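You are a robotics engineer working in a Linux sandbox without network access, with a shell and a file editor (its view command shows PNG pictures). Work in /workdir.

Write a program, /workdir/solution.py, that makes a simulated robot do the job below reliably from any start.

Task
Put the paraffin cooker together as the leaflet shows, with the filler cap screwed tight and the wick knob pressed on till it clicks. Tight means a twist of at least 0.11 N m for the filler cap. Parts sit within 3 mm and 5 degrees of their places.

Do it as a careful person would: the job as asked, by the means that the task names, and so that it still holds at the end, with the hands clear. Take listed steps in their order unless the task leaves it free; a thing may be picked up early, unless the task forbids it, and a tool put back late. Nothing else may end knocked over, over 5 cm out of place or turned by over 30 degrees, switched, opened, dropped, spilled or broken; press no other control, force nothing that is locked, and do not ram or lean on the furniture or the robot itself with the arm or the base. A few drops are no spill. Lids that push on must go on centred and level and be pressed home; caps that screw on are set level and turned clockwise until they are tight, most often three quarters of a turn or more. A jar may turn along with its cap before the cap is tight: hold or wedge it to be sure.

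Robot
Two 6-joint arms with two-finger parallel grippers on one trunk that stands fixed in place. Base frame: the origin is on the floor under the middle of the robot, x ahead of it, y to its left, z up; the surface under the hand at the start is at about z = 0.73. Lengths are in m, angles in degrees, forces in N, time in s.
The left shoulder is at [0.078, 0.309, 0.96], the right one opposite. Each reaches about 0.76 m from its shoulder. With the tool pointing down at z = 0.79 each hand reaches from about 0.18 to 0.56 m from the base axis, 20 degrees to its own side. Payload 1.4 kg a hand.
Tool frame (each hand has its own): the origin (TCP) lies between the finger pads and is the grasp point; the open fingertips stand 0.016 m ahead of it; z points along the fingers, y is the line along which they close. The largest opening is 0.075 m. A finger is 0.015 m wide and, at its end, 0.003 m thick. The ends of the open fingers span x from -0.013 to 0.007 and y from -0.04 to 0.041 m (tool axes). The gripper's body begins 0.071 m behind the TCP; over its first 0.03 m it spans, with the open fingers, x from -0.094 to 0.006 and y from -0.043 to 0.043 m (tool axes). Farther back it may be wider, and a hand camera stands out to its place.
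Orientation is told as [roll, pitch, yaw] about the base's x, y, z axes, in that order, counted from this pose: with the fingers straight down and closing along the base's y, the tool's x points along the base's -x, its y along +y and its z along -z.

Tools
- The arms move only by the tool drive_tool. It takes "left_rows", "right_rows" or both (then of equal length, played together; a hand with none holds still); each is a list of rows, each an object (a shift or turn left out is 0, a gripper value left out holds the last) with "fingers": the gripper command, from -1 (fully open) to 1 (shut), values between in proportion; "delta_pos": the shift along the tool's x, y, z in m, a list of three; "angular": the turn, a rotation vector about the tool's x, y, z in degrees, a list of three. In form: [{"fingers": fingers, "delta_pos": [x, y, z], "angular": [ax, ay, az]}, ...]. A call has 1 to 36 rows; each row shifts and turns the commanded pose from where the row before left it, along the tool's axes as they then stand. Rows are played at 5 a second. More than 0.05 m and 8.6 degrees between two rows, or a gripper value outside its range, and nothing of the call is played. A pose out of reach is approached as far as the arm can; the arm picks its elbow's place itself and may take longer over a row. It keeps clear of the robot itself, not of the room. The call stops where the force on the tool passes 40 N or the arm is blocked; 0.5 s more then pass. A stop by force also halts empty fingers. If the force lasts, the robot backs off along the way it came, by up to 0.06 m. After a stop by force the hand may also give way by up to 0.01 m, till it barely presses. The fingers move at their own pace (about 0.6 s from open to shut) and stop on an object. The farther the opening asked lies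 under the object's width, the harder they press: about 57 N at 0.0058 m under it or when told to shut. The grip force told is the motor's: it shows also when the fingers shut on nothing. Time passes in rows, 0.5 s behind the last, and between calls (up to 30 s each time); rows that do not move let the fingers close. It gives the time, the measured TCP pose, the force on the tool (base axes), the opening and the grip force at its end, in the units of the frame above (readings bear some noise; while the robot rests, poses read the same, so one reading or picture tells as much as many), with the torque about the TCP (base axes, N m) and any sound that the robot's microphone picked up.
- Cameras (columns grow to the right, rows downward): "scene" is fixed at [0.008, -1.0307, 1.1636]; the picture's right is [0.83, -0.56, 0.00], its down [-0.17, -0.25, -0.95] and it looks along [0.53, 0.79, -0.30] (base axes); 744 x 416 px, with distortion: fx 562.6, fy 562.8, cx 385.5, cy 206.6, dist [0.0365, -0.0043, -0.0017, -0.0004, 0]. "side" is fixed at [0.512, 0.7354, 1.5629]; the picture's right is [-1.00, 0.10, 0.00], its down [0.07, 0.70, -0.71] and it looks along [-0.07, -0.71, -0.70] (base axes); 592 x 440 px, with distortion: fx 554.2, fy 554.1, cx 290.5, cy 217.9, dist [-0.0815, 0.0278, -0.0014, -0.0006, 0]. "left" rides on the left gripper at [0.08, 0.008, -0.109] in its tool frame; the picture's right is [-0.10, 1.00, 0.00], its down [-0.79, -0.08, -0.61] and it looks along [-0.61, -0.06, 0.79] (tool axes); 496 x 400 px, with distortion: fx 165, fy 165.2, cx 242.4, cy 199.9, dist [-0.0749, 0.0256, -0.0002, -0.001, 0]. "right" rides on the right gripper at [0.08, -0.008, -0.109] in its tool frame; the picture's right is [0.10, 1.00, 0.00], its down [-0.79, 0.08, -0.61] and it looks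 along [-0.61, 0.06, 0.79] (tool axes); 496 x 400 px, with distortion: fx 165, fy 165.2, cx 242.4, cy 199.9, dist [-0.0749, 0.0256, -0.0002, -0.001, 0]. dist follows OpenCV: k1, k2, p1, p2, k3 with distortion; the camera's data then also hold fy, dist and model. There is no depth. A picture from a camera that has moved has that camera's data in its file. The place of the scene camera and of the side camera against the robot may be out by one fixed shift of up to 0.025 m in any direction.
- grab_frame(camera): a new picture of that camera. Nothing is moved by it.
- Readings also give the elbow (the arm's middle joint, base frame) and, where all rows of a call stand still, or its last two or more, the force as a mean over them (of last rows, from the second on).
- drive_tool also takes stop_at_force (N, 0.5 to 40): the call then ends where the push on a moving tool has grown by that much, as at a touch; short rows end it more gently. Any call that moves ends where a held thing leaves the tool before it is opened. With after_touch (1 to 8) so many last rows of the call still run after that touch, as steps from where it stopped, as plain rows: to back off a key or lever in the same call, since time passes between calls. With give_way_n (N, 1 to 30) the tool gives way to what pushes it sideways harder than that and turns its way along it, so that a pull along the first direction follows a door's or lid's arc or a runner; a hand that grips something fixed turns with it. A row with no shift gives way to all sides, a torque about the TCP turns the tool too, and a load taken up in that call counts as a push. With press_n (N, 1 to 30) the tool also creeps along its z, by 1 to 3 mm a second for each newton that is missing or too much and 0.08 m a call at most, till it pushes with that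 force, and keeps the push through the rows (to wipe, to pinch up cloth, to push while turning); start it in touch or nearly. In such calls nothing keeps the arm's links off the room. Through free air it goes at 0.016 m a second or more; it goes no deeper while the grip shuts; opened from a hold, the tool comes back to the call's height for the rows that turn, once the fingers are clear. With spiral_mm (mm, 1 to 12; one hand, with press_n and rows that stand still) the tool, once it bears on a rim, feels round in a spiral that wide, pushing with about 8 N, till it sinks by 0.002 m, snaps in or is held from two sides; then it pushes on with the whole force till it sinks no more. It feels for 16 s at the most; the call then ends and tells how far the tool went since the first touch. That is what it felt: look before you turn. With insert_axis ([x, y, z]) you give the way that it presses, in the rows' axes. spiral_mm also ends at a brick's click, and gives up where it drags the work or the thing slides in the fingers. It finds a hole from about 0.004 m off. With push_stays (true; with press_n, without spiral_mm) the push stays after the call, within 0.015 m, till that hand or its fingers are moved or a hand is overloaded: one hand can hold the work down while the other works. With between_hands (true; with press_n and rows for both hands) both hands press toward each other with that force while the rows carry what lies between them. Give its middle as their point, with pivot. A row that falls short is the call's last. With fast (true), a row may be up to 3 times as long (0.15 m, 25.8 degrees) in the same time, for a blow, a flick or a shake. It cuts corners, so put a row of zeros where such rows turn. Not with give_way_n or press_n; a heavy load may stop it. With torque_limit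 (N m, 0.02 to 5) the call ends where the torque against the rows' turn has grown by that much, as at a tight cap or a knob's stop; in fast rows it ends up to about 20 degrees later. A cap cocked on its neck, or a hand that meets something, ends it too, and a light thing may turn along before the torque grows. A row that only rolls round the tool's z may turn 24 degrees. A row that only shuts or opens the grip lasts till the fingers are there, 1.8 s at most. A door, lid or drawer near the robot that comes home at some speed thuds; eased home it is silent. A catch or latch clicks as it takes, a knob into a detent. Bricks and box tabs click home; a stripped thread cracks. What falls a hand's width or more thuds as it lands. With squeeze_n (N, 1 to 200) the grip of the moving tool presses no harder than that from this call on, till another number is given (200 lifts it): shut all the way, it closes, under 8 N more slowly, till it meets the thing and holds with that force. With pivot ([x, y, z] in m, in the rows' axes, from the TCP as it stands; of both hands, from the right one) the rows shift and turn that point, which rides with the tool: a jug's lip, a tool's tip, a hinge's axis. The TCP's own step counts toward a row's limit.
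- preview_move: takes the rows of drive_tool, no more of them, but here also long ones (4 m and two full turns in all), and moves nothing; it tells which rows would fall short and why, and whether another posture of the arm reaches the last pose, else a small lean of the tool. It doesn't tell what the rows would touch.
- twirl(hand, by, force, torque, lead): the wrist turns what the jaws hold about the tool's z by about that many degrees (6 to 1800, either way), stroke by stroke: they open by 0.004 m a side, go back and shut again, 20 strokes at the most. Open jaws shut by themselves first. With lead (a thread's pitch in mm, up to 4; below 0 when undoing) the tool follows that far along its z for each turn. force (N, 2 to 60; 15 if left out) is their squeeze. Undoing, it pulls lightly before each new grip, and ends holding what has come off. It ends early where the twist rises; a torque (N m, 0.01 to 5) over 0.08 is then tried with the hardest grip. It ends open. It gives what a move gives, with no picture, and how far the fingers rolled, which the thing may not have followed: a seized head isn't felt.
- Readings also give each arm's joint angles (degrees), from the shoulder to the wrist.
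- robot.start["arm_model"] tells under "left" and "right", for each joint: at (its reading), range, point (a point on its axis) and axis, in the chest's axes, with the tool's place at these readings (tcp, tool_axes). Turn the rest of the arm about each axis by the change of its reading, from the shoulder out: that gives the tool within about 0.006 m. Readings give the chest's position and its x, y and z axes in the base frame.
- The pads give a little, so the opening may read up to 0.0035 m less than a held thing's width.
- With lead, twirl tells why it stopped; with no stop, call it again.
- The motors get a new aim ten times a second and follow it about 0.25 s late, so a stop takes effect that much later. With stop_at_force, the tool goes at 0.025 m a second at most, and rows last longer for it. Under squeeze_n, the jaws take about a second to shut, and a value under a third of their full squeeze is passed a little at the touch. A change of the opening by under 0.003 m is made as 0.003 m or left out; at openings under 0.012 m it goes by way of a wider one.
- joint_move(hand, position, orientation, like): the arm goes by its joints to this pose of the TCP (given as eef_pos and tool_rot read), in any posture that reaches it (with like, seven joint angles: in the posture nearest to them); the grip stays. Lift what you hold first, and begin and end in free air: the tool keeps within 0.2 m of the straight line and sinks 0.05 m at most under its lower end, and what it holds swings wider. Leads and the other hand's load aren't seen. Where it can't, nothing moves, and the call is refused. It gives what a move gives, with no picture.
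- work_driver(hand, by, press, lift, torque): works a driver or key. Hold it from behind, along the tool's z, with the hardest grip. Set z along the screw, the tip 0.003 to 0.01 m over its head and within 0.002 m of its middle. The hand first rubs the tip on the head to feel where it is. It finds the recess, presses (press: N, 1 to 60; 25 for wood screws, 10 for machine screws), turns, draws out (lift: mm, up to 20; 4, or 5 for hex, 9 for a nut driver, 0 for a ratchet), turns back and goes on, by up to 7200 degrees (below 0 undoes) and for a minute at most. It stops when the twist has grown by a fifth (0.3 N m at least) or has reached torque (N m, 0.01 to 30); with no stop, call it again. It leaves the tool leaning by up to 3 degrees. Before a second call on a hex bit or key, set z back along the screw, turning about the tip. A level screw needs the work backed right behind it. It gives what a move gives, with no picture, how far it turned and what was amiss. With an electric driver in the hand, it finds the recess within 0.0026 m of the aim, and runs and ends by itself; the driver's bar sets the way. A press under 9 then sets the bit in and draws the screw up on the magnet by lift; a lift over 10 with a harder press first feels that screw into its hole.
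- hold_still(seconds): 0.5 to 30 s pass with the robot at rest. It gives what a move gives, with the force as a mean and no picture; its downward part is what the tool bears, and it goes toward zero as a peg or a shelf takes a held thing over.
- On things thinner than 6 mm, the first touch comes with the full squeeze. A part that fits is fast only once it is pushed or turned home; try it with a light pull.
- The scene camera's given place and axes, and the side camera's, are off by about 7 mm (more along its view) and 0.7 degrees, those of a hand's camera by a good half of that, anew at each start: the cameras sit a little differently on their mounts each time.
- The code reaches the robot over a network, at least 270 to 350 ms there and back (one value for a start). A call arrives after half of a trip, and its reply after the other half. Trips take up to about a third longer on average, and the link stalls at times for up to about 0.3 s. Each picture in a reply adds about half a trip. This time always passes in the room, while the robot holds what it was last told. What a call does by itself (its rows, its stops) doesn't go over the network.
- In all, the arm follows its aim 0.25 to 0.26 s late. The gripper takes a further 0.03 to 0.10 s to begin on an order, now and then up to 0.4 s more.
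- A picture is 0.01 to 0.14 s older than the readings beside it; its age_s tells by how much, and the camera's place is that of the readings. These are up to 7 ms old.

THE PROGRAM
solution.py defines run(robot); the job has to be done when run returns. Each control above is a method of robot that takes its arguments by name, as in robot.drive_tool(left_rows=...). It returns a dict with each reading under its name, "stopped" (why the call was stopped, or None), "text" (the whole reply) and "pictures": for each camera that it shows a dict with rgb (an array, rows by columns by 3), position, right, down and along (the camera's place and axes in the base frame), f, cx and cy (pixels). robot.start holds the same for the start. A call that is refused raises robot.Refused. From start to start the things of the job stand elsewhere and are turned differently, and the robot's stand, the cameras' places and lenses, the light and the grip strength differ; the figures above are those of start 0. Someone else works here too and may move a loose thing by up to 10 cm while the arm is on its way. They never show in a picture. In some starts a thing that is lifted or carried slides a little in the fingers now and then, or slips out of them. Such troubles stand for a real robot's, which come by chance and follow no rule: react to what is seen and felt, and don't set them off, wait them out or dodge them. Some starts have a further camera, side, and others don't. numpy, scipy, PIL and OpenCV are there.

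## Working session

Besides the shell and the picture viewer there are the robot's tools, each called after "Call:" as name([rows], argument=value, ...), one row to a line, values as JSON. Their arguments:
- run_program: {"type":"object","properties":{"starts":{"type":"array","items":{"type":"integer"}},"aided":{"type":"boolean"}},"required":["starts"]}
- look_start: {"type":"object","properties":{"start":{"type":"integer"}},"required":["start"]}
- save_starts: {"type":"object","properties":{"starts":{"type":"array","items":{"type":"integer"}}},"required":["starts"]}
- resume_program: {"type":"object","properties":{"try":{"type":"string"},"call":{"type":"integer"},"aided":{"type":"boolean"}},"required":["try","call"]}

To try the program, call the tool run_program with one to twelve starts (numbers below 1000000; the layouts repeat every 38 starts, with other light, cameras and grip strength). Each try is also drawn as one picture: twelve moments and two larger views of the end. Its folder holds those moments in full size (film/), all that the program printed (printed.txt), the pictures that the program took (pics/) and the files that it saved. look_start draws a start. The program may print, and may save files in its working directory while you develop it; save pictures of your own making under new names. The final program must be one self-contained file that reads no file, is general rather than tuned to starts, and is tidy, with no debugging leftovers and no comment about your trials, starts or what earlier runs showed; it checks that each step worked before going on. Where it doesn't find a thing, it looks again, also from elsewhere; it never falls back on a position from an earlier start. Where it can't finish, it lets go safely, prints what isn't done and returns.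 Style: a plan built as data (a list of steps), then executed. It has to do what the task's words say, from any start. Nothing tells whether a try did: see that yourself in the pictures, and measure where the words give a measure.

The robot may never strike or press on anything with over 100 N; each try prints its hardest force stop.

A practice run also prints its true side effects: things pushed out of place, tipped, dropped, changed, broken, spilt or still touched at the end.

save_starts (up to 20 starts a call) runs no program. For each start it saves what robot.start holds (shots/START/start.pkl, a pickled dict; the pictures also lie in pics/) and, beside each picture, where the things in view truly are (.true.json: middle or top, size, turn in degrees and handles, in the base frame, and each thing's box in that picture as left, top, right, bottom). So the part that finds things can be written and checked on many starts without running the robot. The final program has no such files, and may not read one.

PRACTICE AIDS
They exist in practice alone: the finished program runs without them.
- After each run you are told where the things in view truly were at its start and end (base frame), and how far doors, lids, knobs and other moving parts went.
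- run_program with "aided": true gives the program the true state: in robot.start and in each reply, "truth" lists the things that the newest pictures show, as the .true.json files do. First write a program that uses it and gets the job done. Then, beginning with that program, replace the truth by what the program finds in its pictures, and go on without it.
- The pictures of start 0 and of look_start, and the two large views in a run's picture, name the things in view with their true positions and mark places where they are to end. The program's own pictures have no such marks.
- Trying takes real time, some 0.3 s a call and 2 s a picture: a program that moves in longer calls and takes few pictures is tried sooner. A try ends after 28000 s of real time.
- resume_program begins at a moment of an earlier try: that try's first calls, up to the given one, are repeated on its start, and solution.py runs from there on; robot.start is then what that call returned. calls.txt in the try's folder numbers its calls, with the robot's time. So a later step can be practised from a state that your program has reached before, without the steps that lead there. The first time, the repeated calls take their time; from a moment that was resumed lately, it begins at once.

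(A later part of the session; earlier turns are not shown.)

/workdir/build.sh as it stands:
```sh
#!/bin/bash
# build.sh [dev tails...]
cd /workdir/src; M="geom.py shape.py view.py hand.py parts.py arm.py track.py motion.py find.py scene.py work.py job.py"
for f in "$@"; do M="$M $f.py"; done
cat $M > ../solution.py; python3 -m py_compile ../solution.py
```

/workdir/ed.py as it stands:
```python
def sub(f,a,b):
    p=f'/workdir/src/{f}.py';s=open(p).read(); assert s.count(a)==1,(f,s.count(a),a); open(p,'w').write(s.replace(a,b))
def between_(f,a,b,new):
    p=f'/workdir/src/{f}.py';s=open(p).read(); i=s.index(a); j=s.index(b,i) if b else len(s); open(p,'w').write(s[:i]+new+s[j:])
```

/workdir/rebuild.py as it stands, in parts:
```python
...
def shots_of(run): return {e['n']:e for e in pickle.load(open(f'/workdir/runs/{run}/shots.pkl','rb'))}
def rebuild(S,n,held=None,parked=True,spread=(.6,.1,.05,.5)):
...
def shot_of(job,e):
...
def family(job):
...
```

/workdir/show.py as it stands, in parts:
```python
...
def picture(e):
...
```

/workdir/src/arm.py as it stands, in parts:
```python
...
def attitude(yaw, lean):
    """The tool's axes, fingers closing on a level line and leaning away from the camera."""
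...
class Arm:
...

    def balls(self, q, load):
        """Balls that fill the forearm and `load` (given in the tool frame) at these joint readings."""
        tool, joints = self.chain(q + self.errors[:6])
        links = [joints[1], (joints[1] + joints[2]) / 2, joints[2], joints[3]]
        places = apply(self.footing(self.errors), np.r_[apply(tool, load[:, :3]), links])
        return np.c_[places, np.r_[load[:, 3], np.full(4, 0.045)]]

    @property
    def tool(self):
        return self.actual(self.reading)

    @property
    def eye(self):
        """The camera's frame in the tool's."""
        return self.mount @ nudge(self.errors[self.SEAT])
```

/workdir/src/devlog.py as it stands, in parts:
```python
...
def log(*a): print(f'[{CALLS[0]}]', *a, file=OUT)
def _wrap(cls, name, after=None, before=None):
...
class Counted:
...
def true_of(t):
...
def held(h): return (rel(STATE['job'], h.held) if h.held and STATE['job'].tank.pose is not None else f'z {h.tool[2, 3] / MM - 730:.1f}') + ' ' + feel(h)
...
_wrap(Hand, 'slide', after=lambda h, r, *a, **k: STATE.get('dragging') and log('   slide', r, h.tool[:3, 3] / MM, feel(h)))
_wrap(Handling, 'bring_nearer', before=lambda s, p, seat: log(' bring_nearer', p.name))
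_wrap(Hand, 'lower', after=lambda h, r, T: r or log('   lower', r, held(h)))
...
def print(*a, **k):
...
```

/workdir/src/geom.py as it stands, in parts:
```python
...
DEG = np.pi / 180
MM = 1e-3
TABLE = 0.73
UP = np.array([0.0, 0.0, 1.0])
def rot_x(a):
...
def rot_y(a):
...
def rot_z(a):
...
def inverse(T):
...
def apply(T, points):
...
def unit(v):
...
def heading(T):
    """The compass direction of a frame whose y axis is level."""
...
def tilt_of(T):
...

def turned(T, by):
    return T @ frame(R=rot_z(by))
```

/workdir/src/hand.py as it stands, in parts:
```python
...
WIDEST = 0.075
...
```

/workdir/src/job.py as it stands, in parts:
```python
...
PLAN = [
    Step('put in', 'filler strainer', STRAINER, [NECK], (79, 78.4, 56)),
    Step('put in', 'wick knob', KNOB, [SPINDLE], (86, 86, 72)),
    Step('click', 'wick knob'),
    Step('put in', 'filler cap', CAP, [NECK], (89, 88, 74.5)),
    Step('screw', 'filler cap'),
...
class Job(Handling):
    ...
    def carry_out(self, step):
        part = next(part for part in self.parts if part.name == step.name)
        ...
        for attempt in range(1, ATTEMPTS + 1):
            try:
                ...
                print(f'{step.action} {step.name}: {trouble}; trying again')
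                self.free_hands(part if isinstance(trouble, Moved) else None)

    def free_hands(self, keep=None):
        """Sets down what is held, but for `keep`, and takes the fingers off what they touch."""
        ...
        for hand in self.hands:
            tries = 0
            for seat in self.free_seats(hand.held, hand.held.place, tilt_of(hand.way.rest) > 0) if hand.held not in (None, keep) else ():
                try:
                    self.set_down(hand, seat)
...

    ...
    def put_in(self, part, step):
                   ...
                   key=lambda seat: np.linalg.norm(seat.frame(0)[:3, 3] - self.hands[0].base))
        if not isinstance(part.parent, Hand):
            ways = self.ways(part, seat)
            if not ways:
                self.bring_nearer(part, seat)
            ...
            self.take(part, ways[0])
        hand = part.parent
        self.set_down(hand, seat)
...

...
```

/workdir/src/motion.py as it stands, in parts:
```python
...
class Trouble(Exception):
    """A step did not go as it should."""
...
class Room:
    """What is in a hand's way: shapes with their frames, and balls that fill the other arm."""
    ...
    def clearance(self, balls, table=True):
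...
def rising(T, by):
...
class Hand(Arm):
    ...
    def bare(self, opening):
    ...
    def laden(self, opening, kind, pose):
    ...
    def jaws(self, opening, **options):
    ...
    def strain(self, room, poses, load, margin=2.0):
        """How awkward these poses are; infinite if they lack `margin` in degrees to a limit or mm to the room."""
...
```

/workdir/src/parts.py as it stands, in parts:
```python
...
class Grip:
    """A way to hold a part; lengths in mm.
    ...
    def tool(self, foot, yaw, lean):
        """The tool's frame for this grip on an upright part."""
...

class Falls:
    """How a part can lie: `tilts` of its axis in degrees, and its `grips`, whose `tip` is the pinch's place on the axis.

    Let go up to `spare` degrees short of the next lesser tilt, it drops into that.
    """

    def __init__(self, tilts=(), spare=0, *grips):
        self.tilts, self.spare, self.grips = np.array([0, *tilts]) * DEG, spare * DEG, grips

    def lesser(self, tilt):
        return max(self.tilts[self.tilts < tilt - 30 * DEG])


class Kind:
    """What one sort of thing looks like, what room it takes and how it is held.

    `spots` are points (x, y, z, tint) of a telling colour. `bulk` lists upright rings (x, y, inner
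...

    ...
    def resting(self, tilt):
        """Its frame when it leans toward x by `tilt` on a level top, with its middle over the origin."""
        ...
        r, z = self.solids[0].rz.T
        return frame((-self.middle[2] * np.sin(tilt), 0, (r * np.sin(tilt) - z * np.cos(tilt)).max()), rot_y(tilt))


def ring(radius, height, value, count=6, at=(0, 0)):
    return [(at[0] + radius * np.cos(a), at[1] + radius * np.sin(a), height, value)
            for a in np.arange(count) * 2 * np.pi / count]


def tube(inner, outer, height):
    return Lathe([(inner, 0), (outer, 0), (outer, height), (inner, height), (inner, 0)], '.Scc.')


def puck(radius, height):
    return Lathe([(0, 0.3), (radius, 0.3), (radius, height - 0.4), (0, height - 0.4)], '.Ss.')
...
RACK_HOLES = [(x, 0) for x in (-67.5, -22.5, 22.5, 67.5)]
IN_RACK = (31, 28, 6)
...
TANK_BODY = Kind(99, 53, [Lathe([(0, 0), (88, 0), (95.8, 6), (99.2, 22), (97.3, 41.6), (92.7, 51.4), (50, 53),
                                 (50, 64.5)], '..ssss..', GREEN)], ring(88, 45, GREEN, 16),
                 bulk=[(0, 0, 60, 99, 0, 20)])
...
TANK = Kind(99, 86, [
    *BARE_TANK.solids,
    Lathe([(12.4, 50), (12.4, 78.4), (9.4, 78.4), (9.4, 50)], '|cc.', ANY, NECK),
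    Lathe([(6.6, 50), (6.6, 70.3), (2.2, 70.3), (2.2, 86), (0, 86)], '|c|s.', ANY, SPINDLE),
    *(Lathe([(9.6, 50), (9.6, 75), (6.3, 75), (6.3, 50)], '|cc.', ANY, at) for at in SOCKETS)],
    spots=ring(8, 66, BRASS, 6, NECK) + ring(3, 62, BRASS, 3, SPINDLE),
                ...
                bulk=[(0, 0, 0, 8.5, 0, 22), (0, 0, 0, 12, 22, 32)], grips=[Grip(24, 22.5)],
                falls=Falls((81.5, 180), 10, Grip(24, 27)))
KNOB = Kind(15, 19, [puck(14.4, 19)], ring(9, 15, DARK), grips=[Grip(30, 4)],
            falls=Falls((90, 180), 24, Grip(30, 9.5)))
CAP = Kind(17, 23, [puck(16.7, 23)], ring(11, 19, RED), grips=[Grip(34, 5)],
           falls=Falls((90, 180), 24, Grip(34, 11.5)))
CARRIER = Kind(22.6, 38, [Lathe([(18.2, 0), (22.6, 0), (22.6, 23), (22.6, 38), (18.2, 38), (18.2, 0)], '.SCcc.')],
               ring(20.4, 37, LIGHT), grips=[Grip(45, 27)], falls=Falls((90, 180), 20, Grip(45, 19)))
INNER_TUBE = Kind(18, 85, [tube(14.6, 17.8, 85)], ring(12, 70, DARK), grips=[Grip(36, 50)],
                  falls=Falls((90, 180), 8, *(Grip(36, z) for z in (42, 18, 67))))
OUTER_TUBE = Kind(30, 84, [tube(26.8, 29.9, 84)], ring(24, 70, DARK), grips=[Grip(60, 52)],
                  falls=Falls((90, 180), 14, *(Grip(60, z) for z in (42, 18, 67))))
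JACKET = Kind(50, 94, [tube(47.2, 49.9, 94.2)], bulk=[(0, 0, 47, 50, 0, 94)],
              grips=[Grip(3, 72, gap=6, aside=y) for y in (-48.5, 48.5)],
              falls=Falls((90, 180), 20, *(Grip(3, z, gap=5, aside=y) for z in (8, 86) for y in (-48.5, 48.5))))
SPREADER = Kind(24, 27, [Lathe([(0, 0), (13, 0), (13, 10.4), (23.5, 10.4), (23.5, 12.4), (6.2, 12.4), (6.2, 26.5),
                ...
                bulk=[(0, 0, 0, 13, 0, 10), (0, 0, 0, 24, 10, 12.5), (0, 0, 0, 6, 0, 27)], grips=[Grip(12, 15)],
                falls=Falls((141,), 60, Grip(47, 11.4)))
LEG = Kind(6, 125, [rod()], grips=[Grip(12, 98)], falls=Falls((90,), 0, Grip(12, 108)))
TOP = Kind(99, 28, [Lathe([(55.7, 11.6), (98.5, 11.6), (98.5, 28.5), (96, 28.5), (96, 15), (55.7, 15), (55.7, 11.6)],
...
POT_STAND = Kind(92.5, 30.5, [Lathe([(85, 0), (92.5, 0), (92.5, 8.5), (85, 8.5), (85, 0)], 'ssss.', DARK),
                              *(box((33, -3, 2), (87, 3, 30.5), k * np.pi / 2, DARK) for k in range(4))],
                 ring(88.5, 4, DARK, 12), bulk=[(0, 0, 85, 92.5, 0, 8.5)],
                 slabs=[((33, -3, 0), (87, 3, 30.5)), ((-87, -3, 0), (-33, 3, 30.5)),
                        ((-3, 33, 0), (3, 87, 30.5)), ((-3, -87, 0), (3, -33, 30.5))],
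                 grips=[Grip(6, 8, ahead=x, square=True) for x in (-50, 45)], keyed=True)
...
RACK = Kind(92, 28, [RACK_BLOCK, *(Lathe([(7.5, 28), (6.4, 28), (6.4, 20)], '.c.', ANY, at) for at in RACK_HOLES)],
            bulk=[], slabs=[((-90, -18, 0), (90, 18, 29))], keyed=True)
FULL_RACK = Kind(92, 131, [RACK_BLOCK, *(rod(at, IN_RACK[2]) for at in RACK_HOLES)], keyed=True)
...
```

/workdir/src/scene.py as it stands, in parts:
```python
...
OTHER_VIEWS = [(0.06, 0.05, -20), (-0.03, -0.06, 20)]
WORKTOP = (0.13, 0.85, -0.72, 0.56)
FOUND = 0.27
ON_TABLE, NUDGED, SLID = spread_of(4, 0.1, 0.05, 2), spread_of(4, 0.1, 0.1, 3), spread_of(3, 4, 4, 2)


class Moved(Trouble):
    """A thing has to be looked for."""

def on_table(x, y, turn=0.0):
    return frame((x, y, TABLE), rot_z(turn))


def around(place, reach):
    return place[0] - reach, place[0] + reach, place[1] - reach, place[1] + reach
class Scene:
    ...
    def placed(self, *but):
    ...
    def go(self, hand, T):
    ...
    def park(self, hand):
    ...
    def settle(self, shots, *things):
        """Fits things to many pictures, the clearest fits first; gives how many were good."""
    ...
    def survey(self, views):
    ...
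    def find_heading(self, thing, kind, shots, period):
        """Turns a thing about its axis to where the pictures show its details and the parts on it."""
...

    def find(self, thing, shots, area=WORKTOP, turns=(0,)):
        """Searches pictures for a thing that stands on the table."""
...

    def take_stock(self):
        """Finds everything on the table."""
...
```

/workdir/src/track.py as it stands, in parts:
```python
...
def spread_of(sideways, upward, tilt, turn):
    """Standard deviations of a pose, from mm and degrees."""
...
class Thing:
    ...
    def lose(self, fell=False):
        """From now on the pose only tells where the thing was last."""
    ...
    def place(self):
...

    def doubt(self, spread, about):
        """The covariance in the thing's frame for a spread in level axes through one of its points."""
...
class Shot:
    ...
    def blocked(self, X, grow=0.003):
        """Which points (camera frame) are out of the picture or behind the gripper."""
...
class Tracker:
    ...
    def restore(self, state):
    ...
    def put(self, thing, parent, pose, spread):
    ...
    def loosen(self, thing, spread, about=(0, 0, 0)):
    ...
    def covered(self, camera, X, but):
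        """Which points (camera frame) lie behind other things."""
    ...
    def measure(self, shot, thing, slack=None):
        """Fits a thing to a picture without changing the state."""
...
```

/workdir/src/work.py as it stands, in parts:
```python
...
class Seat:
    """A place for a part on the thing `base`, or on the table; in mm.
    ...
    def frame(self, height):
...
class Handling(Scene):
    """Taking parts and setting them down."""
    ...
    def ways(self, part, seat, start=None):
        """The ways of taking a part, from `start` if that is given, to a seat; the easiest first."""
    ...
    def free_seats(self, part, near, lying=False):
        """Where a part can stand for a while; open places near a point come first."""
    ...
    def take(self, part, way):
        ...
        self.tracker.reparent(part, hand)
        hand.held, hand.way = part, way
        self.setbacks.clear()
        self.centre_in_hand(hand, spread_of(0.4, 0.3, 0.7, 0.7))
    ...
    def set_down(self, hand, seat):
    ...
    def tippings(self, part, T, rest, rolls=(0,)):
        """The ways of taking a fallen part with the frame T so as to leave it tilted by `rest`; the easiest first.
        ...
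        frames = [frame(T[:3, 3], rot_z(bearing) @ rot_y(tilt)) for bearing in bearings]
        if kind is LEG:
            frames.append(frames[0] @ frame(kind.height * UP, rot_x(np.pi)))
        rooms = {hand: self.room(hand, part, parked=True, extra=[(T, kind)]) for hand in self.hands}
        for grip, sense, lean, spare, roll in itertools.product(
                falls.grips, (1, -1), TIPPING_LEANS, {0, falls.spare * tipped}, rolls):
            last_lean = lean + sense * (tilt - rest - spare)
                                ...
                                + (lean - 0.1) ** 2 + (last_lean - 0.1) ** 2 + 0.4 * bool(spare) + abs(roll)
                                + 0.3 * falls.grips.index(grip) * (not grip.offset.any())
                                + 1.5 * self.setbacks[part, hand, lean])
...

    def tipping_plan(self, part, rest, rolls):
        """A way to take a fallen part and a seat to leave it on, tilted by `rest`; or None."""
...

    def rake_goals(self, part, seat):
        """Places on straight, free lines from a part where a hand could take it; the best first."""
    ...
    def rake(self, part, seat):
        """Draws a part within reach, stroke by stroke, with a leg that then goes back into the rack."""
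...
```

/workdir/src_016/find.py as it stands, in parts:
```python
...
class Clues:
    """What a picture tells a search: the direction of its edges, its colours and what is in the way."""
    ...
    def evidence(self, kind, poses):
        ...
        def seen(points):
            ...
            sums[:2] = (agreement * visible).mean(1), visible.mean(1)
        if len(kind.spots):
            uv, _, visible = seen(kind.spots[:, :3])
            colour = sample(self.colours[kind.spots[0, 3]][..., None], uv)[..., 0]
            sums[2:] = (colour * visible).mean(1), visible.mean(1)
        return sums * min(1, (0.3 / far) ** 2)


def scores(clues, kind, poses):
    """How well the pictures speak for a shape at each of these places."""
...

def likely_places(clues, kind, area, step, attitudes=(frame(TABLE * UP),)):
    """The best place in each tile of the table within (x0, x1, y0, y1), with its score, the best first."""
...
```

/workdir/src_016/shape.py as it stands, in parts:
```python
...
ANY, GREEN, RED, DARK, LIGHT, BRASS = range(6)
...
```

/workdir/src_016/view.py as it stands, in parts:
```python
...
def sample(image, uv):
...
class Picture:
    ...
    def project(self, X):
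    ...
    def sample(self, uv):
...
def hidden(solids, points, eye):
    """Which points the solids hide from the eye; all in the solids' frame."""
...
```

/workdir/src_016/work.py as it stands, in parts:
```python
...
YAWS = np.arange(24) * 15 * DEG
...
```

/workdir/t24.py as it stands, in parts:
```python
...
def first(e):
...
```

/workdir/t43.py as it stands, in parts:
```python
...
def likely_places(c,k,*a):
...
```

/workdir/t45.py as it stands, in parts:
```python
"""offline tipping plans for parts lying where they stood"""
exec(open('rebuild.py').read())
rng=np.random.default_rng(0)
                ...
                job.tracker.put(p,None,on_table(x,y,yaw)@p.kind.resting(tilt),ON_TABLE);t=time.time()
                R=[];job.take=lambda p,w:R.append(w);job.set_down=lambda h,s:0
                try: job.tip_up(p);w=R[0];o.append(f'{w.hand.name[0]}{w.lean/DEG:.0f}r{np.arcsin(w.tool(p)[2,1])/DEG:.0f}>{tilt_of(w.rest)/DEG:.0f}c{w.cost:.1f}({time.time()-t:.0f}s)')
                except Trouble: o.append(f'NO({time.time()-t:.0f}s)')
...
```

View /workdir/v/a.png

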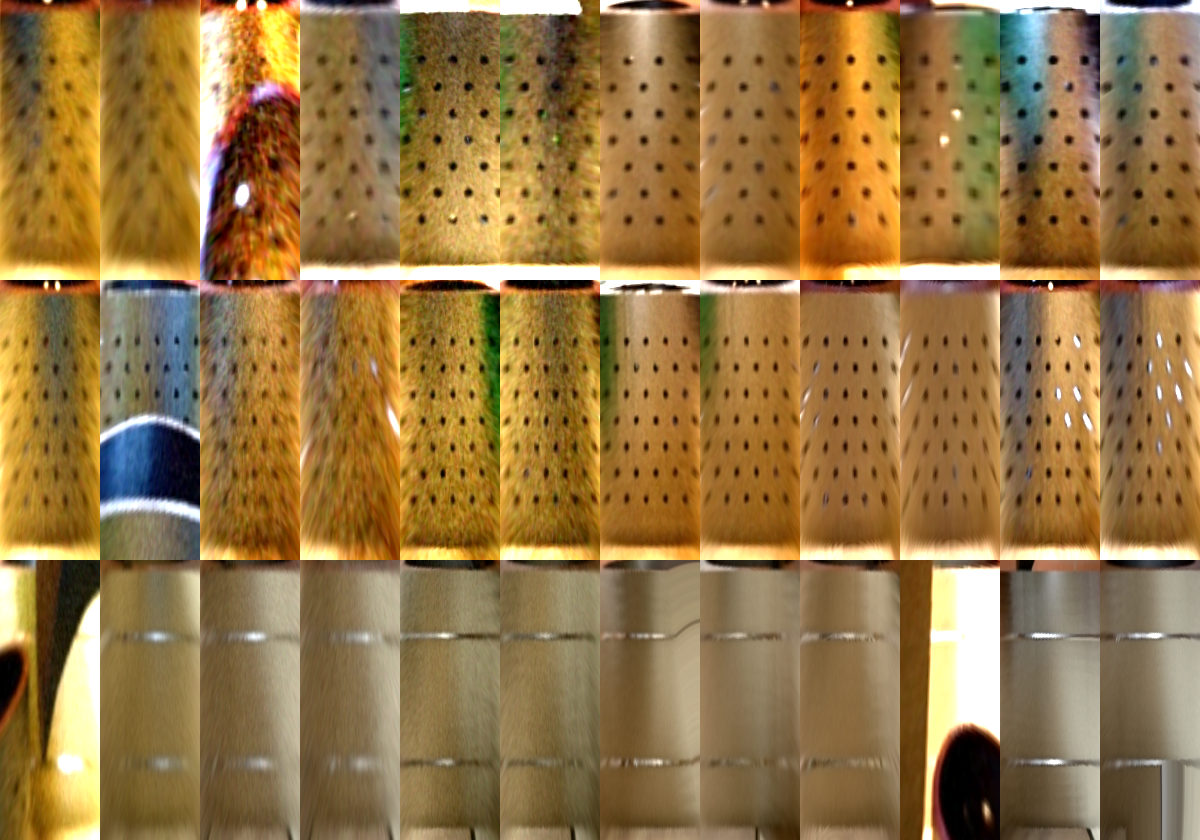

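```bash
cd /workdir; export OMP_NUM_THREADS=1; cp -r src src_018a; python3 - <<'E'
exec(open('ed.py').read())
between_('parts','class Falls:','class Kind:','''class Falls:
    """How a part can lie: `tilts` of its axis in degrees, and `grips` whose `tip` is the pinch's place on the axis.

    Let go up to `spare` degrees short of the next lesser tilt, it drops into that. A `reversible` part is the
    same end for end; `marks` are points (x, y, z, tint) on the surface that tell the ends of another apart.
    """

    def __init__(self, tilts=(), spare=0, grips=(), reversible=False, marks=()):
        self.tilts, self.spare, self.grips = np.array([0, *tilts]) * DEG, spare * DEG, grips
        self.reversible, self.marks = reversible, np.reshape(marks, (-1, 4)) * [MM, MM, MM, 1]

    def lesser(self, tilt):
        return max(self.tilts[self.tilts < tilt - 45 * DEG])


''')
sub('parts',"Falls((81.5, 180), 10, Grip(24, 27))","Falls((81.5, 180), 10, [Grip(24, 27)])")
sub('parts',"Falls((90, 180), 24, Grip(30, 9.5))","Falls((90, 180), 24, [Grip(30, 9.5)])")
sub('parts',"Falls((90, 180), 24, Grip(34, 11.5))","Falls((90, 180), 24, [Grip(34, 11.5)])")
sub('parts',"grips=[Grip(45, 27)], falls=Falls((90, 180), 20, Grip(45, 19)))","""grips=[Grip(45, 27)],
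               falls=Falls((90, 180), 20, [Grip(45, 19)],
                           marks=ring(20.4, -0.5, BRASS, 12) + ring(23, 8, BRASS, 12)
                           + ring(23, 30, LIGHT, 12) + ring(20.4, 38.5, LIGHT, 12)))""")
sub('parts',"Falls((90, 180), 8, *(Grip(36, z) for z in (42, 18, 67)))","Falls((90,), 8, [Grip(36, 44), Grip(36, 67)], reversible=True)")
sub('parts',"Falls((90, 180), 14, *(Grip(60, z) for z in (42, 18, 67)))","Falls((90,), 14, [Grip(60, 44), Grip(60, 67)], reversible=True)")
sub('parts',"Falls((90, 180), 20, *(Grip(3, z, gap=5, aside=y) for z in (8, 86) for y in (-48.5, 48.5))))",
 """Falls((90,), 20, [Grip(5.5, z, gap=9, ahead=x, aside=y) for z, x in ((86, 0), (78, 12))
                                      for y in (-48.5, 48.5)], reversible=True))""")
sub('parts',"Falls((141,), 60, Grip(47, 11.4))","Falls((141, 180), 60, [Grip(47, 11.4)])")
sub('parts',"Falls((90,), 0, Grip(12, 108))","Falls((90,), 0, [Grip(12, 108)], reversible=True)")
sub('parts','''rot_y(tilt))


def ring''','''rot_y(tilt))

    def attitudes(self, tilt):
        """Its frames at this tilt on the table, in all directions that look different."""
        turns = range(0, 180 if self.falls.reversible else 360, 15) if np.sin(tilt) > 0.2 else [0]
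        return [on_table(0, 0, turn * DEG) @ self.resting(tilt) for turn in turns]

    def reversed(self, T):
        """The frame T with the ends changed over."""
        return T @ frame(self.height * UP, rot_x(np.pi))


def ring''')
sub('scene','''def on_table(x, y, turn=0.0):
    return frame((x, y, TABLE), rot_z(turn))


''','')
sub('geom','''def turned(T, by):''','''def on_table(x, y, turn=0.0):
    return frame((x, y, TABLE), rot_z(turn))


def turned(T, by):''')
sub('find','''def scores(clues''','''    def marks_seen(self, kind, T):
        """By how much each mark in view has its colour, less one half."""
        marks, pose = kind.falls.marks, inverse(self.camera) @ T
        marks = marks[~hidden(kind.solids, marks[:, :3], inverse(pose)[:3, 3])]
        X = apply(pose, marks[:, :3])
        uv = self.shot.picture.project(X)
        visible = sample(self.edges, uv)[:, 2] > np.linalg.norm(X, axis=1)
        return [sample(self.colours[tint][..., None], at)[0] - 0.5 for at, tint in zip(uv[visible], marks[visible, 3])]


def scores(clues''')
sub('find',"""(0.3 / far) ** 2)


    def marks""","""(0.3 / far) ** 2)

    def marks""")
sub('find',"attitudes=(frame(TABLE * UP),)","attitudes=(on_table(0, 0),)")
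between_('scene','    def find(self, thing','    def take_stock','''    def clues(self, thing, shots):
        known = [t for t in self.tracker.known() if thing not in (t, t.parent) and not isinstance(t.parent, Hand)]
        return [Clues(shot, known) for shot in shots], Room([(t.world, t.kind) for t in known])

    def places_for(self, thing, shots, area, attitudes, least=FOUND):
        """Where the pictures seem to show a thing on the table, clear of the known things; the likeliest first."""
        kind = {RACK: FULL_RACK, TANK: TANK_BODY}.get(thing.kind, thing.kind)
        clues, room = self.clues(thing, shots)
        return [T for value, T in likely_places(clues, kind, area, np.clip(kind.radius / 8, 0.003, 0.005), attitudes)
                if value > least and room.clearance(np.c_[apply(T, kind.core), np.zeros(len(kind.core))]) > 0]

    def find(self, thing, shots, area=WORKTOP, turns=(0,)):
        """Searches pictures for a thing that stands on the table."""
        least = FAINT if thing is self.tank else FOUND
        places = self.places_for(thing, shots, area, [on_table(0, 0, turn * DEG) for turn in turns], least)
        if not places:
            return False
        self.tracker.put(thing, None, places[0], ON_TABLE)
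        if thing.kind in (TANK, POT_STAND):
            self.find_heading(thing, thing.kind, shots, 360 if thing is self.tank else 90)
        if thing is self.rack and self.legs[0].pose is None:
            thing.kind = FULL_RACK
            self.settle(shots, thing)
            thing.kind = RACK
            for leg, at in zip(self.legs, RACK_HOLES):
                self.tracker.put(leg, thing, frame(np.r_[at, IN_RACK[2]] * MM), spread_of(0.4, 0.2, 0.5, 0.1))
        elif thing not in self.others and not self.settle(shots, thing) and thing is self.tank:
            thing.lose()
        return not thing.lost

    def find_loose(self, part, shots, area):
        """Searches pictures for a part that may have fallen over, and checks the likeliest places from near by."""
        attitudes = [T for tilt in part.tilts for T in part.kind.attitudes(tilt)]
        for T in self.places_for(part, shots, area, attitudes, FAINT)[:3]:
            self.tracker.put(part, None, T, ON_TABLE)
            if self.inspect(part, shots):
                return True
        return False

    def close_views(self, part):
        """Up to three views of a part from near by and from different sides."""
        middle, options, views = apply(part.world, part.kind.middle), [], []
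        for hand in (hand for hand in self.hands if hand.held is None):
            room, load = self.room(hand, parked=True), hand.bare(WIDEST)
            for yaw, lean in itertools.product(np.arange(-120, 121, 30) * DEG, np.array([0, 20, 40, 60]) * DEG):
                for far in part.kind.size + np.array([0.05, 0.09, 0.14]):
                    T = frame(middle, attitude(yaw, lean)) @ frame(-far * UP)
                    cost = hand.strain(room, [T], load, 6)
                    if np.isfinite(cost):
                        camera = T @ hand.eye
                        X = apply(inverse(camera) @ part.world, part.kind.balls[:, :3])
                        cost = 0.3 * cost + 15 * far + 4 * self.tracker.covered(camera, X, part).mean()
                        options.append((cost, unit(camera[:3, 3] - middle), hand, T))
                        break
        while options and len(views) < 3:
            _, side, hand, T = min(options, key=lambda option: option[0])
            views.append((hand, T))
            options = [(cost + 3 * max(side @ other - 0.5, 0) + (by is not hand), other, by, T)
                       for cost, other, by, T in options if side @ other < 0.97]
        return sorted(views, key=lambda view: view[0].side)

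    def inspect(self, part, shots=()):
        """Tells from near by how a part stands or lies, about where it is thought to be; or else it is lost."""
        kind, area = part.kind, around(apply(part.world, part.kind.middle), 0.04)
        shots = self.survey(self.close_views(part)) or shots
        part.lose()
        clues, before, guesses = self.clues(part, shots)[0], self.tracker.state(), []
        for tilt in part.tilts:
            for _, T in likely_places(clues, kind, area, 0.002, kind.attitudes(tilt))[:1]:
                guesses.append(T)
                if np.sin(tilt) > 0.9 and not kind.falls.reversible:
                    guesses.append(on_table(*apply(T, kind.middle)[:2], heading(T) + np.pi) @ kind.resting(tilt))
        verdicts = [self.weigh(part, T, clues, before) for T in guesses]
        value, state = max(verdicts, key=lambda verdict: verdict[0])
        self.tracker.restore(state if value > SHOWN else before)
        return value > SHOWN

    def weigh(self, part, T, clues, before):
        """How well pictures show a part near the frame T, and the tracker's state with it there."""
        shots = [c.shot for c in clues]
        self.tracker.restore(before)
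        self.tracker.put(part, None, T, spread_of(0, 0, 0, 0))
        self.tracker.loosen(part, FALLEN, part.kind.middle)
        self.settle(shots, part)
        fits = [self.tracker.measure(shot, part) for shot in shots]
        value = sum(fit.quality * fit.count for fit in fits) / (sum(fit.count for fit in fits) + 25)
        marks = [mark for c in clues for mark in c.marks_seen(part.kind, part.world)]
        return value + 0.4 * sum(marks) / (len(marks) + 5), self.tracker.state()

    def look_for(self, thing):
        """Looks for a thing near where it was last, then all over the table from other places."""
        def search(views, area):
            if thing.kind.falls.grips:
                return self.find_loose(thing, self.survey(views), area)
            return self.find(thing, self.survey(views), area, range(-80, 91, 10) if thing is self.rack else (0,))

        if thing.pose is not None:
            last = np.r_[thing.place[:2], TABLE]

            def clearness(view):
                X = apply(inverse(view[1] @ view[0].eye), last + np.array(ring(0.08, 0, 0, 8))[:, :3])
                return (~view[0].first_shot.blocked(X) / (X * X).sum(1)).sum()

            views = sorted(self.views(), key=clearness)[-3:]
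            if search(sorted(views, key=lambda view: view[0].side), around(last, 0.16)):
                if np.linalg.norm(thing.place - last) < 0.005:
                    self.trusted.add(thing)
                return
        if not any(search(self.views(offset), WORKTOP) for offset in OTHER_VIEWS):
            raise Trouble(f'the {thing.name} is not to be found')

''')
sub('scene',"FOUND = 0.27\n","FOUND, FAINT, SHOWN = 0.27, 0.17, 0.42\n")
sub('scene',"spread_of(3, 4, 4, 2)\n","spread_of(3, 4, 4, 2)\nFALLEN = spread_of(3, 0.5, 1, 6)\n")
sub('track','''    def doubt(self''','''    @property
    def tilts(self):
        """The tilts that it may have; only a fall turns it right over."""
        return [tilt for tilt in self.kind.falls.tilts if self.fell or tilt < 170 * DEG]

    def doubt(self''')
E
cat > t48.py <<'E'
"""offline coarse search + weighing on recorded shots: t48.py run name nstate n0 n1"""
exec(open('rebuild.py').read())
run,name,ns,n0,n1=sys.argv[1:6];S=shots_of(run);job,hand,T=rebuild(S,int(ns));family(job)
p=T[name]
if p.pose is None: p.pose=np.eye(4)
p.parent=None;p.lose(True)
es=[e for n,e in S.items() if int(n0)<=n<=int(n1)];shots=[shot_of(job,e) for e in es]
tr=[t for e in es for t in e['truth'] if t['name']==name][-1];print(tr)
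t=time.time();att=[A for tilt in p.tilts for A in p.kind.attitudes(tilt)]
clues,room=job.clues(p,shots)
area=around(tr['centre'],.16) if len(shots)<5 else WORKTOP
for v,A in likely_places(clues,p.kind,area,np.clip(p.kind.radius/8,.003,.005),att)[:5]: print(f'{v:.2f}',apply(A,p.kind.middle)*1000,round(tilt_of(A)/DEG),round(heading(A)/DEG),room.clearance(np.c_[apply(A,p.kind.core),np.zeros(len(p.kind.core))])>0)
print(time.time()-t)
job.tracker.put(p,None,on_table(*tr['centre'][:2]),ON_TABLE)
w=job.weigh
def weigh(*a):
    r=w(*a);print(f'  {r[0]:.2f}',apply(p.world,p.kind.middle)*1000,round(tilt_of(p.world)/DEG),round(heading(p.world)/DEG));return r
job.weigh=weigh;t=time.time();print([(h.name,A[:3,3],round(heading(A)/DEG),round(np.arccos(-A[2,2])/DEG)) for h,A in job.close_views(p)],time.time()-t)
job.survey=lambda v:[];print(job.inspect(p,shots),time.time()-t)
E
python3 t48.py 013_start42 "inner flame tube" 223 223 227; python3 t48.py 017_start60 "wick carrier" 224 224 224;  python3 t48.py 013_start72 "flame spreader" 411 411 415; python3 t48.py 017_start52 "burner jacket" 380 388 415
```

```text
{'name': 'inner flame tube', 'centre': [0.31, -0.474, 0.748], 'size': [0.036, 0.036, 0.085], 'yaw': 150.0, 'tilt': 90, 'foot_top_z': [0.722, 0.773]}
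0.28 [ 315.  -463.   747.8] 90 60 True
0.24 [ 276.  -448.   747.8] 90 165 False
0.22 [ 357.  -478.   747.8] 90 150 True
0.20 [ 249.  -454.   772.5] 0 0 False
0.19 [ 366.  -454.   747.8] 90 165 True
2.072539806365967
[('right', array([ 0.31, -0.47,  0.87]), -90, 0), ('right', array([ 0.29, -0.5 ,  0.87]), 60, 20), ('right', array([ 0.31, -0.41,  0.85]), -90, 40)] 0.06950163841247559
  0.23 [ 274.  -460.   772.5] 0 0
  0.53 [ 314.23 -464.13  747.83] 90 60
True 1.3106060028076172
{'name': 'wick carrier', 'centre': [0.532, -0.096, 0.749], 'size': [0.045, 0.045, 0.038], 'yaw': 18.0, 'tilt': 180, 'foot_top_z': [0.73, 0.768]}
0.19 [693.   47.  752.6] 90 60 False
0.17 [450.  53. 749.] 180 0 False
0.17 [690.  -67.  752.6] 90 15 False
0.17 [402.   20.  752.6] 90 75 False
0.16 [ 690.  -193.   752.6] 90 -15 False
2.089400053024292
[('right', array([ 0.5 , -0.1 ,  0.83]), 0, 20), ('right', array([ 0.53, -0.12,  0.83]), 90, 20), ('right', array([ 0.49, -0.12,  0.81]), 30, 40)] 0.09949779510498047
  0.27 [533.38 -95.28 749.02] 0 0
  0.26 [529.95 -95.61 752.58] 90 -5
  0.27 [530.32 -95.74 752.56] 90 177
  -0.14 [502. -10. 749.] 180 0
False 1.7696001529693604
{'name': 'flame spreader', 'centre': [0.306, -0.342, 0.744], 'size': [0.048, 0.048, 0.027], 'yaw': 19.0, 'tilt': 143, 'foot_top_z': [0.716, 0.771]}
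0.55 [ 305. -340.  744.] 141 30 True
4.077359437942505
[('right', array([ 0.31, -0.34,  0.82]), 0, 0), ('right', array([ 0.28, -0.3 ,  0.8 ]), -60, 40), ('right', array([ 0.28, -0.39,  0.8 ]), 60, 40)] 0.04557323455810547
  0.36 [ 304.99 -339.73  743.34] 0 0
  0.46 [ 305.73 -340.88  743.98] 141 29
  0.28 [ 304.58 -339.22  742.79] 180 0
True 1.1993985176086426
{'name': 'burner jacket', 'centre': [0.801, -0.487, 0.78], 'size': [0.1, 0.1, 0.094], 'yaw': 105.0, 'tilt': 90, 'foot_top_z': [0.72, 0.84]}
0.44 [ 810.  -490.   779.9] 90 15 True
0.32 [ 255.  -315.   779.9] 90 0 True
0.30 [765.  535.  779.9] 90 90 False
0.30 [ 750.  -275.   779.9] 90 60 False
0.30 [ 255.  -400.   779.9] 90 0 True
24.113260746002197
[('right', array([ 0.7 , -0.49,  0.84]), 0, 60), ('right', array([ 0.71, -0.43,  0.84]), -30, 60)] 0.03276562690734863
  0.39 [ 803. -469.  777.] 0 0
  0.59 [ 809.  -489.   779.9] 90 15
True 2.844709634780884
```

```bash
cd /workdir; export OMP_NUM_THREADS=1; python3 - <<'E'
exec(open('ed.py').read())
between_('find','''        if len(kind.spots):
            uv, _, visible''','def scores','''        spots = kind.spots if mean[2, 2] > 0.99 or not len(kind.falls.marks) else self.marks(kind, mean)
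        if len(spots):
            uv, _, visible = seen(spots[:, :3])
            sums[2:] = (self.colour(uv, spots) * visible).mean(1), visible.mean(1)
        return sums * min(1, (0.3 / far) ** 2)

    def colour(self, uv, spots):
        """How well the picture has the colours of these spots at their places."""
        return sum(sample(self.colours[tint][..., None], uv)[..., 0] * (spots[:, 3] == tint) for tint in set(spots[:, 3]))

    def marks(self, kind, T):
        """The marks of a shape that face the camera."""
        marks = kind.falls.marks
        return marks[~hidden(kind.solids, marks[:, :3], apply(inverse(T), self.camera[:3, 3]))]

    def marks_seen(self, kind, T):
        """How well each mark in view has its colour."""
        marks = self.marks(kind, T)
        X = apply(inverse(self.camera) @ T, marks[:, :3])
        uv = self.shot.picture.project(X)
        return (self.colour(uv, marks) + np.zeros(len(X)))[sample(self.edges, uv)[:, 2] > np.linalg.norm(X, axis=1)]


''')
sub('scene',"kind.middle), 0.04)","kind.middle), 0.039)")
sub('scene',"marks = [mark for c in clues","marks = [mark - 0.5 for c in clues")
sub('work','''        if kind is LEG:
            frames.append(frames[0] @ frame(kind.height * UP, rot_x(np.pi)))''','''        if falls.reversible:
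            frames.append(kind.reversed(frames[0]))''')
between_('work','    def tipping_plan(','    def rake_goals','''    def tipping_plan(self, part, rest, rolls, goal):
        """A way to take a fallen part and a seat to leave it on, tilted by `rest`; or None."""
        seats, plans = self.free_seats(part, part.place * [0, 0.8, 1] + [0.45, 0, 0], rest > 0), []
        if part.kind is LEG and not rest:
            seats = [seat for seat in seats if seat.base is self.rack] + [goal] * (goal is not None)
        else:
            seats = seats[:60:3]
        for way in self.tippings(part, part.world, rest, rolls)[:40]:
            hand, setting = way.hand, way.landing @ inverse(way.held)
            room, bare = self.room(hand, part, parked=True), hand.bare(way.grip.release)
            for seat, turn in itertools.product(seats, YAWS[::2]):
                foot = turned(seat.frame(seat.floor), turn)
                load = bare if seat.base else hand.laden(way.grip.release, part.kind, way.held)
                cost = way.cost + hand.strain(room, rising(foot @ setting, seat.rise), load, 3) + (seat is not goal)
                plans += [(cost, way, seat, turn, foot @ way.rest)] if np.isfinite(cost) else []
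            if len({plan[1] for plan in plans}) == 4:
                break
        tried = set()
        for _, way, seat, turn, T in sorted(plans, key=lambda plan: plan[0]):
            if not rest:
                return way, seat
            if (seat, turn) not in tried and len(tried) < 120:
                tried.add((seat, turn))
                if any(after.cost < 5 for after in self.tippings(part, T, part.kind.falls.lesser(rest))):
                    return way, Seat(None, seat.at[:2] / MM, turns=[turn])
        return None

    def righting_move(self, part, goal=None):
        """A way and a seat that turn a fallen part toward upright, or else lay it where there is room for that."""
        tilt = min(part.kind.falls.tilts, key=lambda tilt: abs(tilt - tilt_of(part.world)))
        plans = []
        for rolls, rest in itertools.product(([0], ROLLS), (part.kind.falls.lesser(tilt), tilt)):
            plans += filter(None, [self.tipping_plan(part, rest, rolls, goal)])
            if plans and plans[-1][0].cost < 5:
                break
        if not plans:
            raise Trouble(f'the fallen {part.name} cannot be taken where it lies')
        return min(plans, key=lambda plan: plan[0].cost)

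    # ----- going by stages

    def fetch(self, part, seat):
        """Takes a part so that it can be brought to its seat; first it is stood up or moved nearer if need be."""
        for _ in range(6):
            move = self.righting_move(part, seat) if part.lies else self.upright_move(part, seat)
            if move is None:
                self.rake(part, seat)
                continue
            way, stage = move
            self.take(part, way)
            if stage is seat:
                return
            self.set_down(way.hand, stage)
            if part.fell and stage.base is None and not self.inspect(part):
                raise Moved(f'the {part.name} did not stay where it was set down')
        raise Trouble(f'no hand can bring the {part.name} to its place')

    def upright_move(self, part, seat):
        """A way to take a part to its seat, or else to a place from which that can be done; or None."""
        for way in self.ways(part, seat)[:1]:
            return way, seat
        middle = (part.place + seat.frame(0)[:3, 3]) / 2
        for stage in self.free_seats(part, middle * [0.8, 1, 1])[:12]:
            first = self.ways(part, stage)
            if first and self.ways(part, seat, stage.frame(stage.floor)):
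                return first[0], stage
        return None

''')
sub('work','''        hand.held, hand.way = part, way
''','''        hand.held, hand.way, part.fell = part, way, part.lies
''')
sub('track','''    @property
    def tilts(self):''','''    @property
    def lies(self):
        return tilt_of(self.world) > 30 * DEG

    @property
    def tilts(self):''')
between_('job','''        if not isinstance(part.parent, Hand):
            ways''','''        hand = part.parent''','''        if not isinstance(part.parent, Hand):
            self.fetch(part, seat)
''')
sub('job',"self.free_hands(part if isinstance(trouble, Moved) else None)","self.free_hands(part if isinstance(trouble, Moved) and not part.fell else None)")
sub('job','''            tries = 0
            for seat in self.free_seats(hand.held, hand.held.place, tilt_of(hand.way.rest) > 0) if hand.held not in (None, keep) else ():
''','''            if hand.held in (None, keep):
                continue
            tries = 0
            for seat in self.free_seats(hand.held, hand.held.place, tilt_of(hand.way.rest) > 0):
''')
sub('devlog',"_wrap(Handling, 'bring_nearer', before=lambda s, p, seat: log(' bring_nearer', p.name))",
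"""def pose_of(p): return f"{np.round(apply(p.world, p.kind.middle) / MM - [0, 0, 730])} t{tilt_of(p.world) / DEG:.0f} h{heading(p.world) / DEG:.0f}"
def true_pose(p):
    x = true_of(p)
    return x and f"true {np.round(np.array(x['centre']) / MM - [0, 0, 730])} t{x['tilt']}"
_wrap(Scene, 'weigh', after=lambda s, r, p, *a: STATE.setdefault('w', []).append(f'{r[0]:.2f}/{tilt_of(p.world) / DEG:.0f}'))
_wrap(Scene, 'inspect', after=lambda s, r, p, *a: log(' inspect', p.name, r, *STATE.pop('w', []), pose_of(p), true_pose(p)))""")
E
sed -i 's/R=\[\];job.take=lambda p,w:R.append(w);job.set_down=lambda h,s:0/R=[]/; s/job.tip_up(p);w=R\[0\]/w=job.righting_move(p)[0]/' t45.py
python3 t48.py 017_start60 "wick carrier" 224 224 224; python3 t45.py 017_start43
```

```text
{'name': 'wick carrier', 'centre': [0.532, -0.096, 0.749], 'size': [0.045, 0.045, 0.038], 'yaw': 18.0, 'tilt': 180, 'foot_top_z': [0.73, 0.768]}
0.27 [534. -94. 749.] 180 0 True
0.15 [402.  26. 749.] 0 0 False
0.14 [693.   44.  752.6] 90 -120 False
0.12 [486.  26. 749.] 180 0 False
0.12 [693.  -19.  752.6] 90 -90 False
2.7497169971466064
[('right', array([ 0.5 , -0.1 ,  0.83]), 0, 20), ('right', array([ 0.53, -0.12,  0.83]), 90, 20), ('right', array([ 0.49, -0.12,  0.81]), 30, 40)] 0.10119009017944336
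  0.28 [532.77 -94.83 749.03] 0 0
  0.43 [544.32 -90.17 752.6 ] 90 33
  0.16 [548.07 -91.45 752.66] 90 -154
  0.49 [534.74 -95.1  748.96] 180 0
True 1.118511438369751
t43 filler straine 0.31,-0.09 82 r6r-0>82c1.5(2s) l46r0>0c2.5(1s) r11r0>82c1.5(1s)
t43 filler straine 0.31,-0.09 180 r-39r0>82c3.5(3s)
t43 wick knob 0.74,0.13 90 NO(1s) NO(1s) NO(1s)
t43 wick knob 0.74,0.13 180 NO(10s)
t43 filler cap 0.34,0.18 90 r51r0>0c2.7(1s) l-29r0>0c2.7(0s) l41r0>0c2.7(0s)
t43 filler cap 0.34,0.18 180 r46r-0>90c2.6(1s)
t43 wick carrier 0.36,0.01 90 r-14r-0>0c3.4(0s) r26r-0>0c3.1(0s) l-14r-0>0c3.4(0s)
t43 wick carrier 0.36,0.01 180 l46r0>90c2.5(1s)
t43 inner flame tu 0.31,-0.16 90 l51r0>0c2.9(0s) r11r0>90c1.4(1s) r41r0>0c3.1(0s)
t43 outer flame tu 0.33,-0.36 90 r-34r-0>0c3.1(0s) r36r-0>0c3.3(0s) r-24r-0>0c3.1(0s)
t43 burner jacket 0.37,-0.47 90 NO(9s) NO(6s) NO(6s)
t43 flame spreader 0.31,-0.27 141 r11r0>141c1.5(0s) r16r0>141c1.7(0s) r16r-0>141c1.7(0s)
t43 flame spreader 0.31,-0.27 180 NO(12s)
t43 leg 1 0.35,0.30 90 l41r-0>0c3.2(0s) l41r0>0c3.2(0s) l11r0>0c3.6(0s)
```

```bash
cd /workdir; export OMP_NUM_THREADS=1; python3 - <<'E'
exec(open('ed.py').read())
sub('parts',"((86, 0), (78, 12))","((86, 0), (78, 12), (93, 0))")
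sub('parts',"return max(self.tilts[self.tilts < tilt - 45 * DEG])","return list(self.tilts[self.tilts < tilt - 30 * DEG])")
sub('parts',"Let go up to `spare` degrees short of the next lesser tilt, it drops into that.","Let go up to `spare` degrees short of a lesser tilt, it drops into that.")
sub('parts',"Falls((141, 180), 60,","Falls((141, 180), 66,")
sub('work',"{0, falls.spare * tipped}, rolls)","{0, falls.spare * tipped * (rest < 2)}, rolls)")
sub('work',"+ 0.3 * falls.grips.index(grip) * (not grip.offset.any())","+ 0.2 * falls.grips.index(grip)")
sub('work',"if any(after.cost < 5 for after in self.tippings(part, T, part.kind.falls.lesser(rest))):","if any(after.cost < 5 for less in part.kind.falls.lesser(rest) for after in self.tippings(part, T, less)):")
sub('work',"(part.kind.falls.lesser(tilt), tilt))","(*part.kind.falls.lesser(tilt), tilt))")
E
cat > t49.py <<'E'
"""offline righting plans for one part at many places"""
exec(open('rebuild.py').read())
rng=np.random.default_rng(0)
S=shots_of(sys.argv[1]);job,hand,T=rebuild(S,int(sys.argv[2]));family(job)
for h in job.hands: h.opening=.075
p=T[sys.argv[3]];tilt=float(sys.argv[4])*DEG;room=Room(job.placed(p));n=0
while n<int(sys.argv[5]):
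    x,y,yaw=rng.uniform(.27,.68),rng.uniform(-.55,.3),rng.uniform(0,6.28)
    A=on_table(x,y,yaw)@p.kind.resting(tilt)
    g=room.clearance(np.c_[apply(A,p.kind.balls[:,:3]),p.kind.balls[:,3]],table=False)
    if g<0: continue
    n+=1;job.tracker.put(p,None,A,ON_TABLE);t=time.time()
    try: w=job.righting_move(p)[0];o=f'{w.hand.name[0]}{w.lean/DEG:.0f}r{np.arcsin(w.tool(p)[2,1])/DEG:.0f}>{tilt_of(w.rest)/DEG:.0f} g{w.grip.tip*1000:.0f} c{w.cost:.1f}'
    except Trouble: o='NO'
    print(f'{x:.2f} {y:.2f} {yaw/DEG%180:.0f} gap {g*1000:.0f}',o,f'{time.time()-t:.0f}s',flush=True)
E
python3 t49.py 017_start43 320 "burner jacket" 90 14 > v/o1.txt & python3 t49.py 017_start43 320 "flame spreader" 180 6 > v/o2.txt;  python3 t49.py 017_start43 320 "flame spreader" 141 8 >> v/o2.txt; wait; paste v/o1.txt v/o2.txt
```

```text
Traceback (most recent call last):
  File "/workdir/t49.py", line 4, in <module>
    S=shots_of(sys.argv[1]);job,hand,T=rebuild(S,int(sys.argv[2]));family(job)
                                       ~~~~~~~^^^^^^^^^^^^^^^^^^^^
  File "<string>", line 13, in rebuild
KeyError: 320
Traceback (most recent call last):
  File "/workdir/t49.py", line 4, in <module>
    S=shots_of(sys.argv[1]);job,hand,T=rebuild(S,int(sys.argv[2]));family(job)
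                                       ~~~~~~~^^^^^^^^^^^^^^^^^^^^
  File "<string>", line 13, in rebuild
KeyError: 320
Traceback (most recent call last):
  File "/workdir/t49.py", line 4, in <module>
    S=shots_of(sys.argv[1]);job,hand,T=rebuild(S,int(sys.argv[2]));family(job)
                                       ~~~~~~~^^^^^^^^^^^^^^^^^^^^
  File "<string>", line 13, in rebuild
KeyError: 320
```

```bash
cd /workdir; export OMP_NUM_THREADS=1; sed -i 's/job,hand,T=rebuild(S,int(sys.argv\[2\]))/job,hand,T=rebuild(S,max(n for n in S if n<=int(sys.argv[2])))/' t49.py
python3 t49.py 017_start43 320 "burner jacket" 90 14 > v/o1.txt & python3 t49.py 017_start43 320 "flame spreader" 180 6 > v/o2.txt;  python3 t49.py 017_start43 320 "flame spreader" 141 8 >> v/o2.txt; wait; paste v/o1.txt v/o2.txt
```

```text
0.28 0.14 148 gap 113 r-44r-0>0 g86 c4.0 1s	0.53 -0.32 15 gap 0 r31r0>141 g11 c1.7 2s
0.34 0.18 15 gap 56 NO 18s	0.28 0.14 148 gap 146 l-14r0>141 g11 c1.7 2s
0.32 0.02 53 gap 63 l-24r0>90 g93 c5.2 23s	0.52 0.07 16 gap 7 l26r-0>141 g11 c2.9 2s
0.30 0.16 103 gap 84 l-29r0>0 g93 c3.9 1s	0.65 0.14 1 gap 7 l46r0>141 g11 c3.3 2s
0.37 0.20 21 gap 28 NO 18s	0.62 -0.52 83 gap 17 r46r0>141 g11 c2.1 2s
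0.41 -0.42 162 gap 10 NO 15s	0.34 0.18 15 gap 79 l-9r0>141 g11 c1.7 2s
0.35 0.25 131 gap 21 l-39r0>0 g86 c4.4 1s	0.28 0.14 148 gap 152 l-24r-0>0 g11 c2.8 1s
0.31 -0.02 154 gap 73 NO 19s	0.52 0.07 16 gap 15 l51r-9>0 g11 c4.6 3s
0.33 0.28 140 gap 51 l-29r0>0 g93 c4.0 1s	0.65 0.14 1 gap 8 l41r-9>141 g11 c2.9 2s
0.29 0.07 41 gap 88 NO 18s	0.62 -0.52 83 gap 18 NO 1s
0.28 0.06 6 gap 113 l-29r0>0 g93 c4.2 1s	0.34 0.18 15 gap 83 r46r-0>0 g11 c3.1 1s
0.30 0.17 24 gap 91 l-29r-15>0 g93 c4.3 8s	0.32 0.02 53 gap 106 r46r0>0 g11 c2.7 1s
0.66 -0.44 131 gap 0 r-64r-60>0 g86 c8.8 14s	0.51 -0.26 141 gap 4 r-4r-9>141 g11 c5.9 1s
0.29 -0.23 155 gap 1 NO 17s	0.64 -0.36 44 gap 3 NO 1s
```

```bash
cd /workdir; cat > src/x5.py <<'E'
RNG = np.random.default_rng(); DROPS = {s.name: 1 for s in PLAN if s.kind and s.name not in ('leg 2', 'leg 4', 'cooker top', 'pot stand')}
_sd = Handling.set_down
def _drop(self, hand, seat):
    p = hand.held
    if seat.base is self.tank and DROPS.get(p.name, 0) > 0:
        DROPS[p.name] -= 1
        seats = self.free_seats(p, p.place, True)[:12]; room = self.room(hand)
        for k in range(3000):
            s = seats[RNG.integers(len(seats))]; tilt = RNG.uniform(55, 125) * DEG * (1 - k / 6000)
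            T = turned(s.frame(p.kind.size + RNG.uniform(0.0, 0.04)), RNG.uniform(0, 6.3)) @ frame(R=rot_y(tilt) @ rot_z(RNG.uniform(0, 6.3))) @ frame(-p.kind.middle) @ inverse(p.pose)
            if np.isfinite(hand.strain(room, [T], hand.laden(0.075, p.kind, p.pose), 5)):
                try: self.park(self.other(hand)); self.go(hand, T)
                except NoWay: continue
                break
        log(' DROP', p.name, pose_of(p))
        hand.jaws(min(hand.opening + 0.02, WIDEST)); hand.held = None; p.lose(fell=True)
        raise Trouble('dropped on purpose')
    return _sd(self, hand, seat)
Handling.set_down = _drop
@experiment
def run(robot):
    job = Job(Counted(robot)); job.take_stock()
    for step in PLAN:
        if step.action == 'screw' or step.name in ('cooker top', 'pot stand', 'leg 4'): continue
        try: job.carry_out(step)
        except Trouble as t:
            p = next(p for p in job.parts if p.name == step.name) if any(p.name == step.name for p in job.parts) else None
            log('FAILED', step.name, t, p and true_pose(p))
            if p and p.lost: job.parts.remove(p)
            try: job.free_hands()
            except Trouble: pass
E
./build.sh devlog xr x5
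```

```text
(no output)
```

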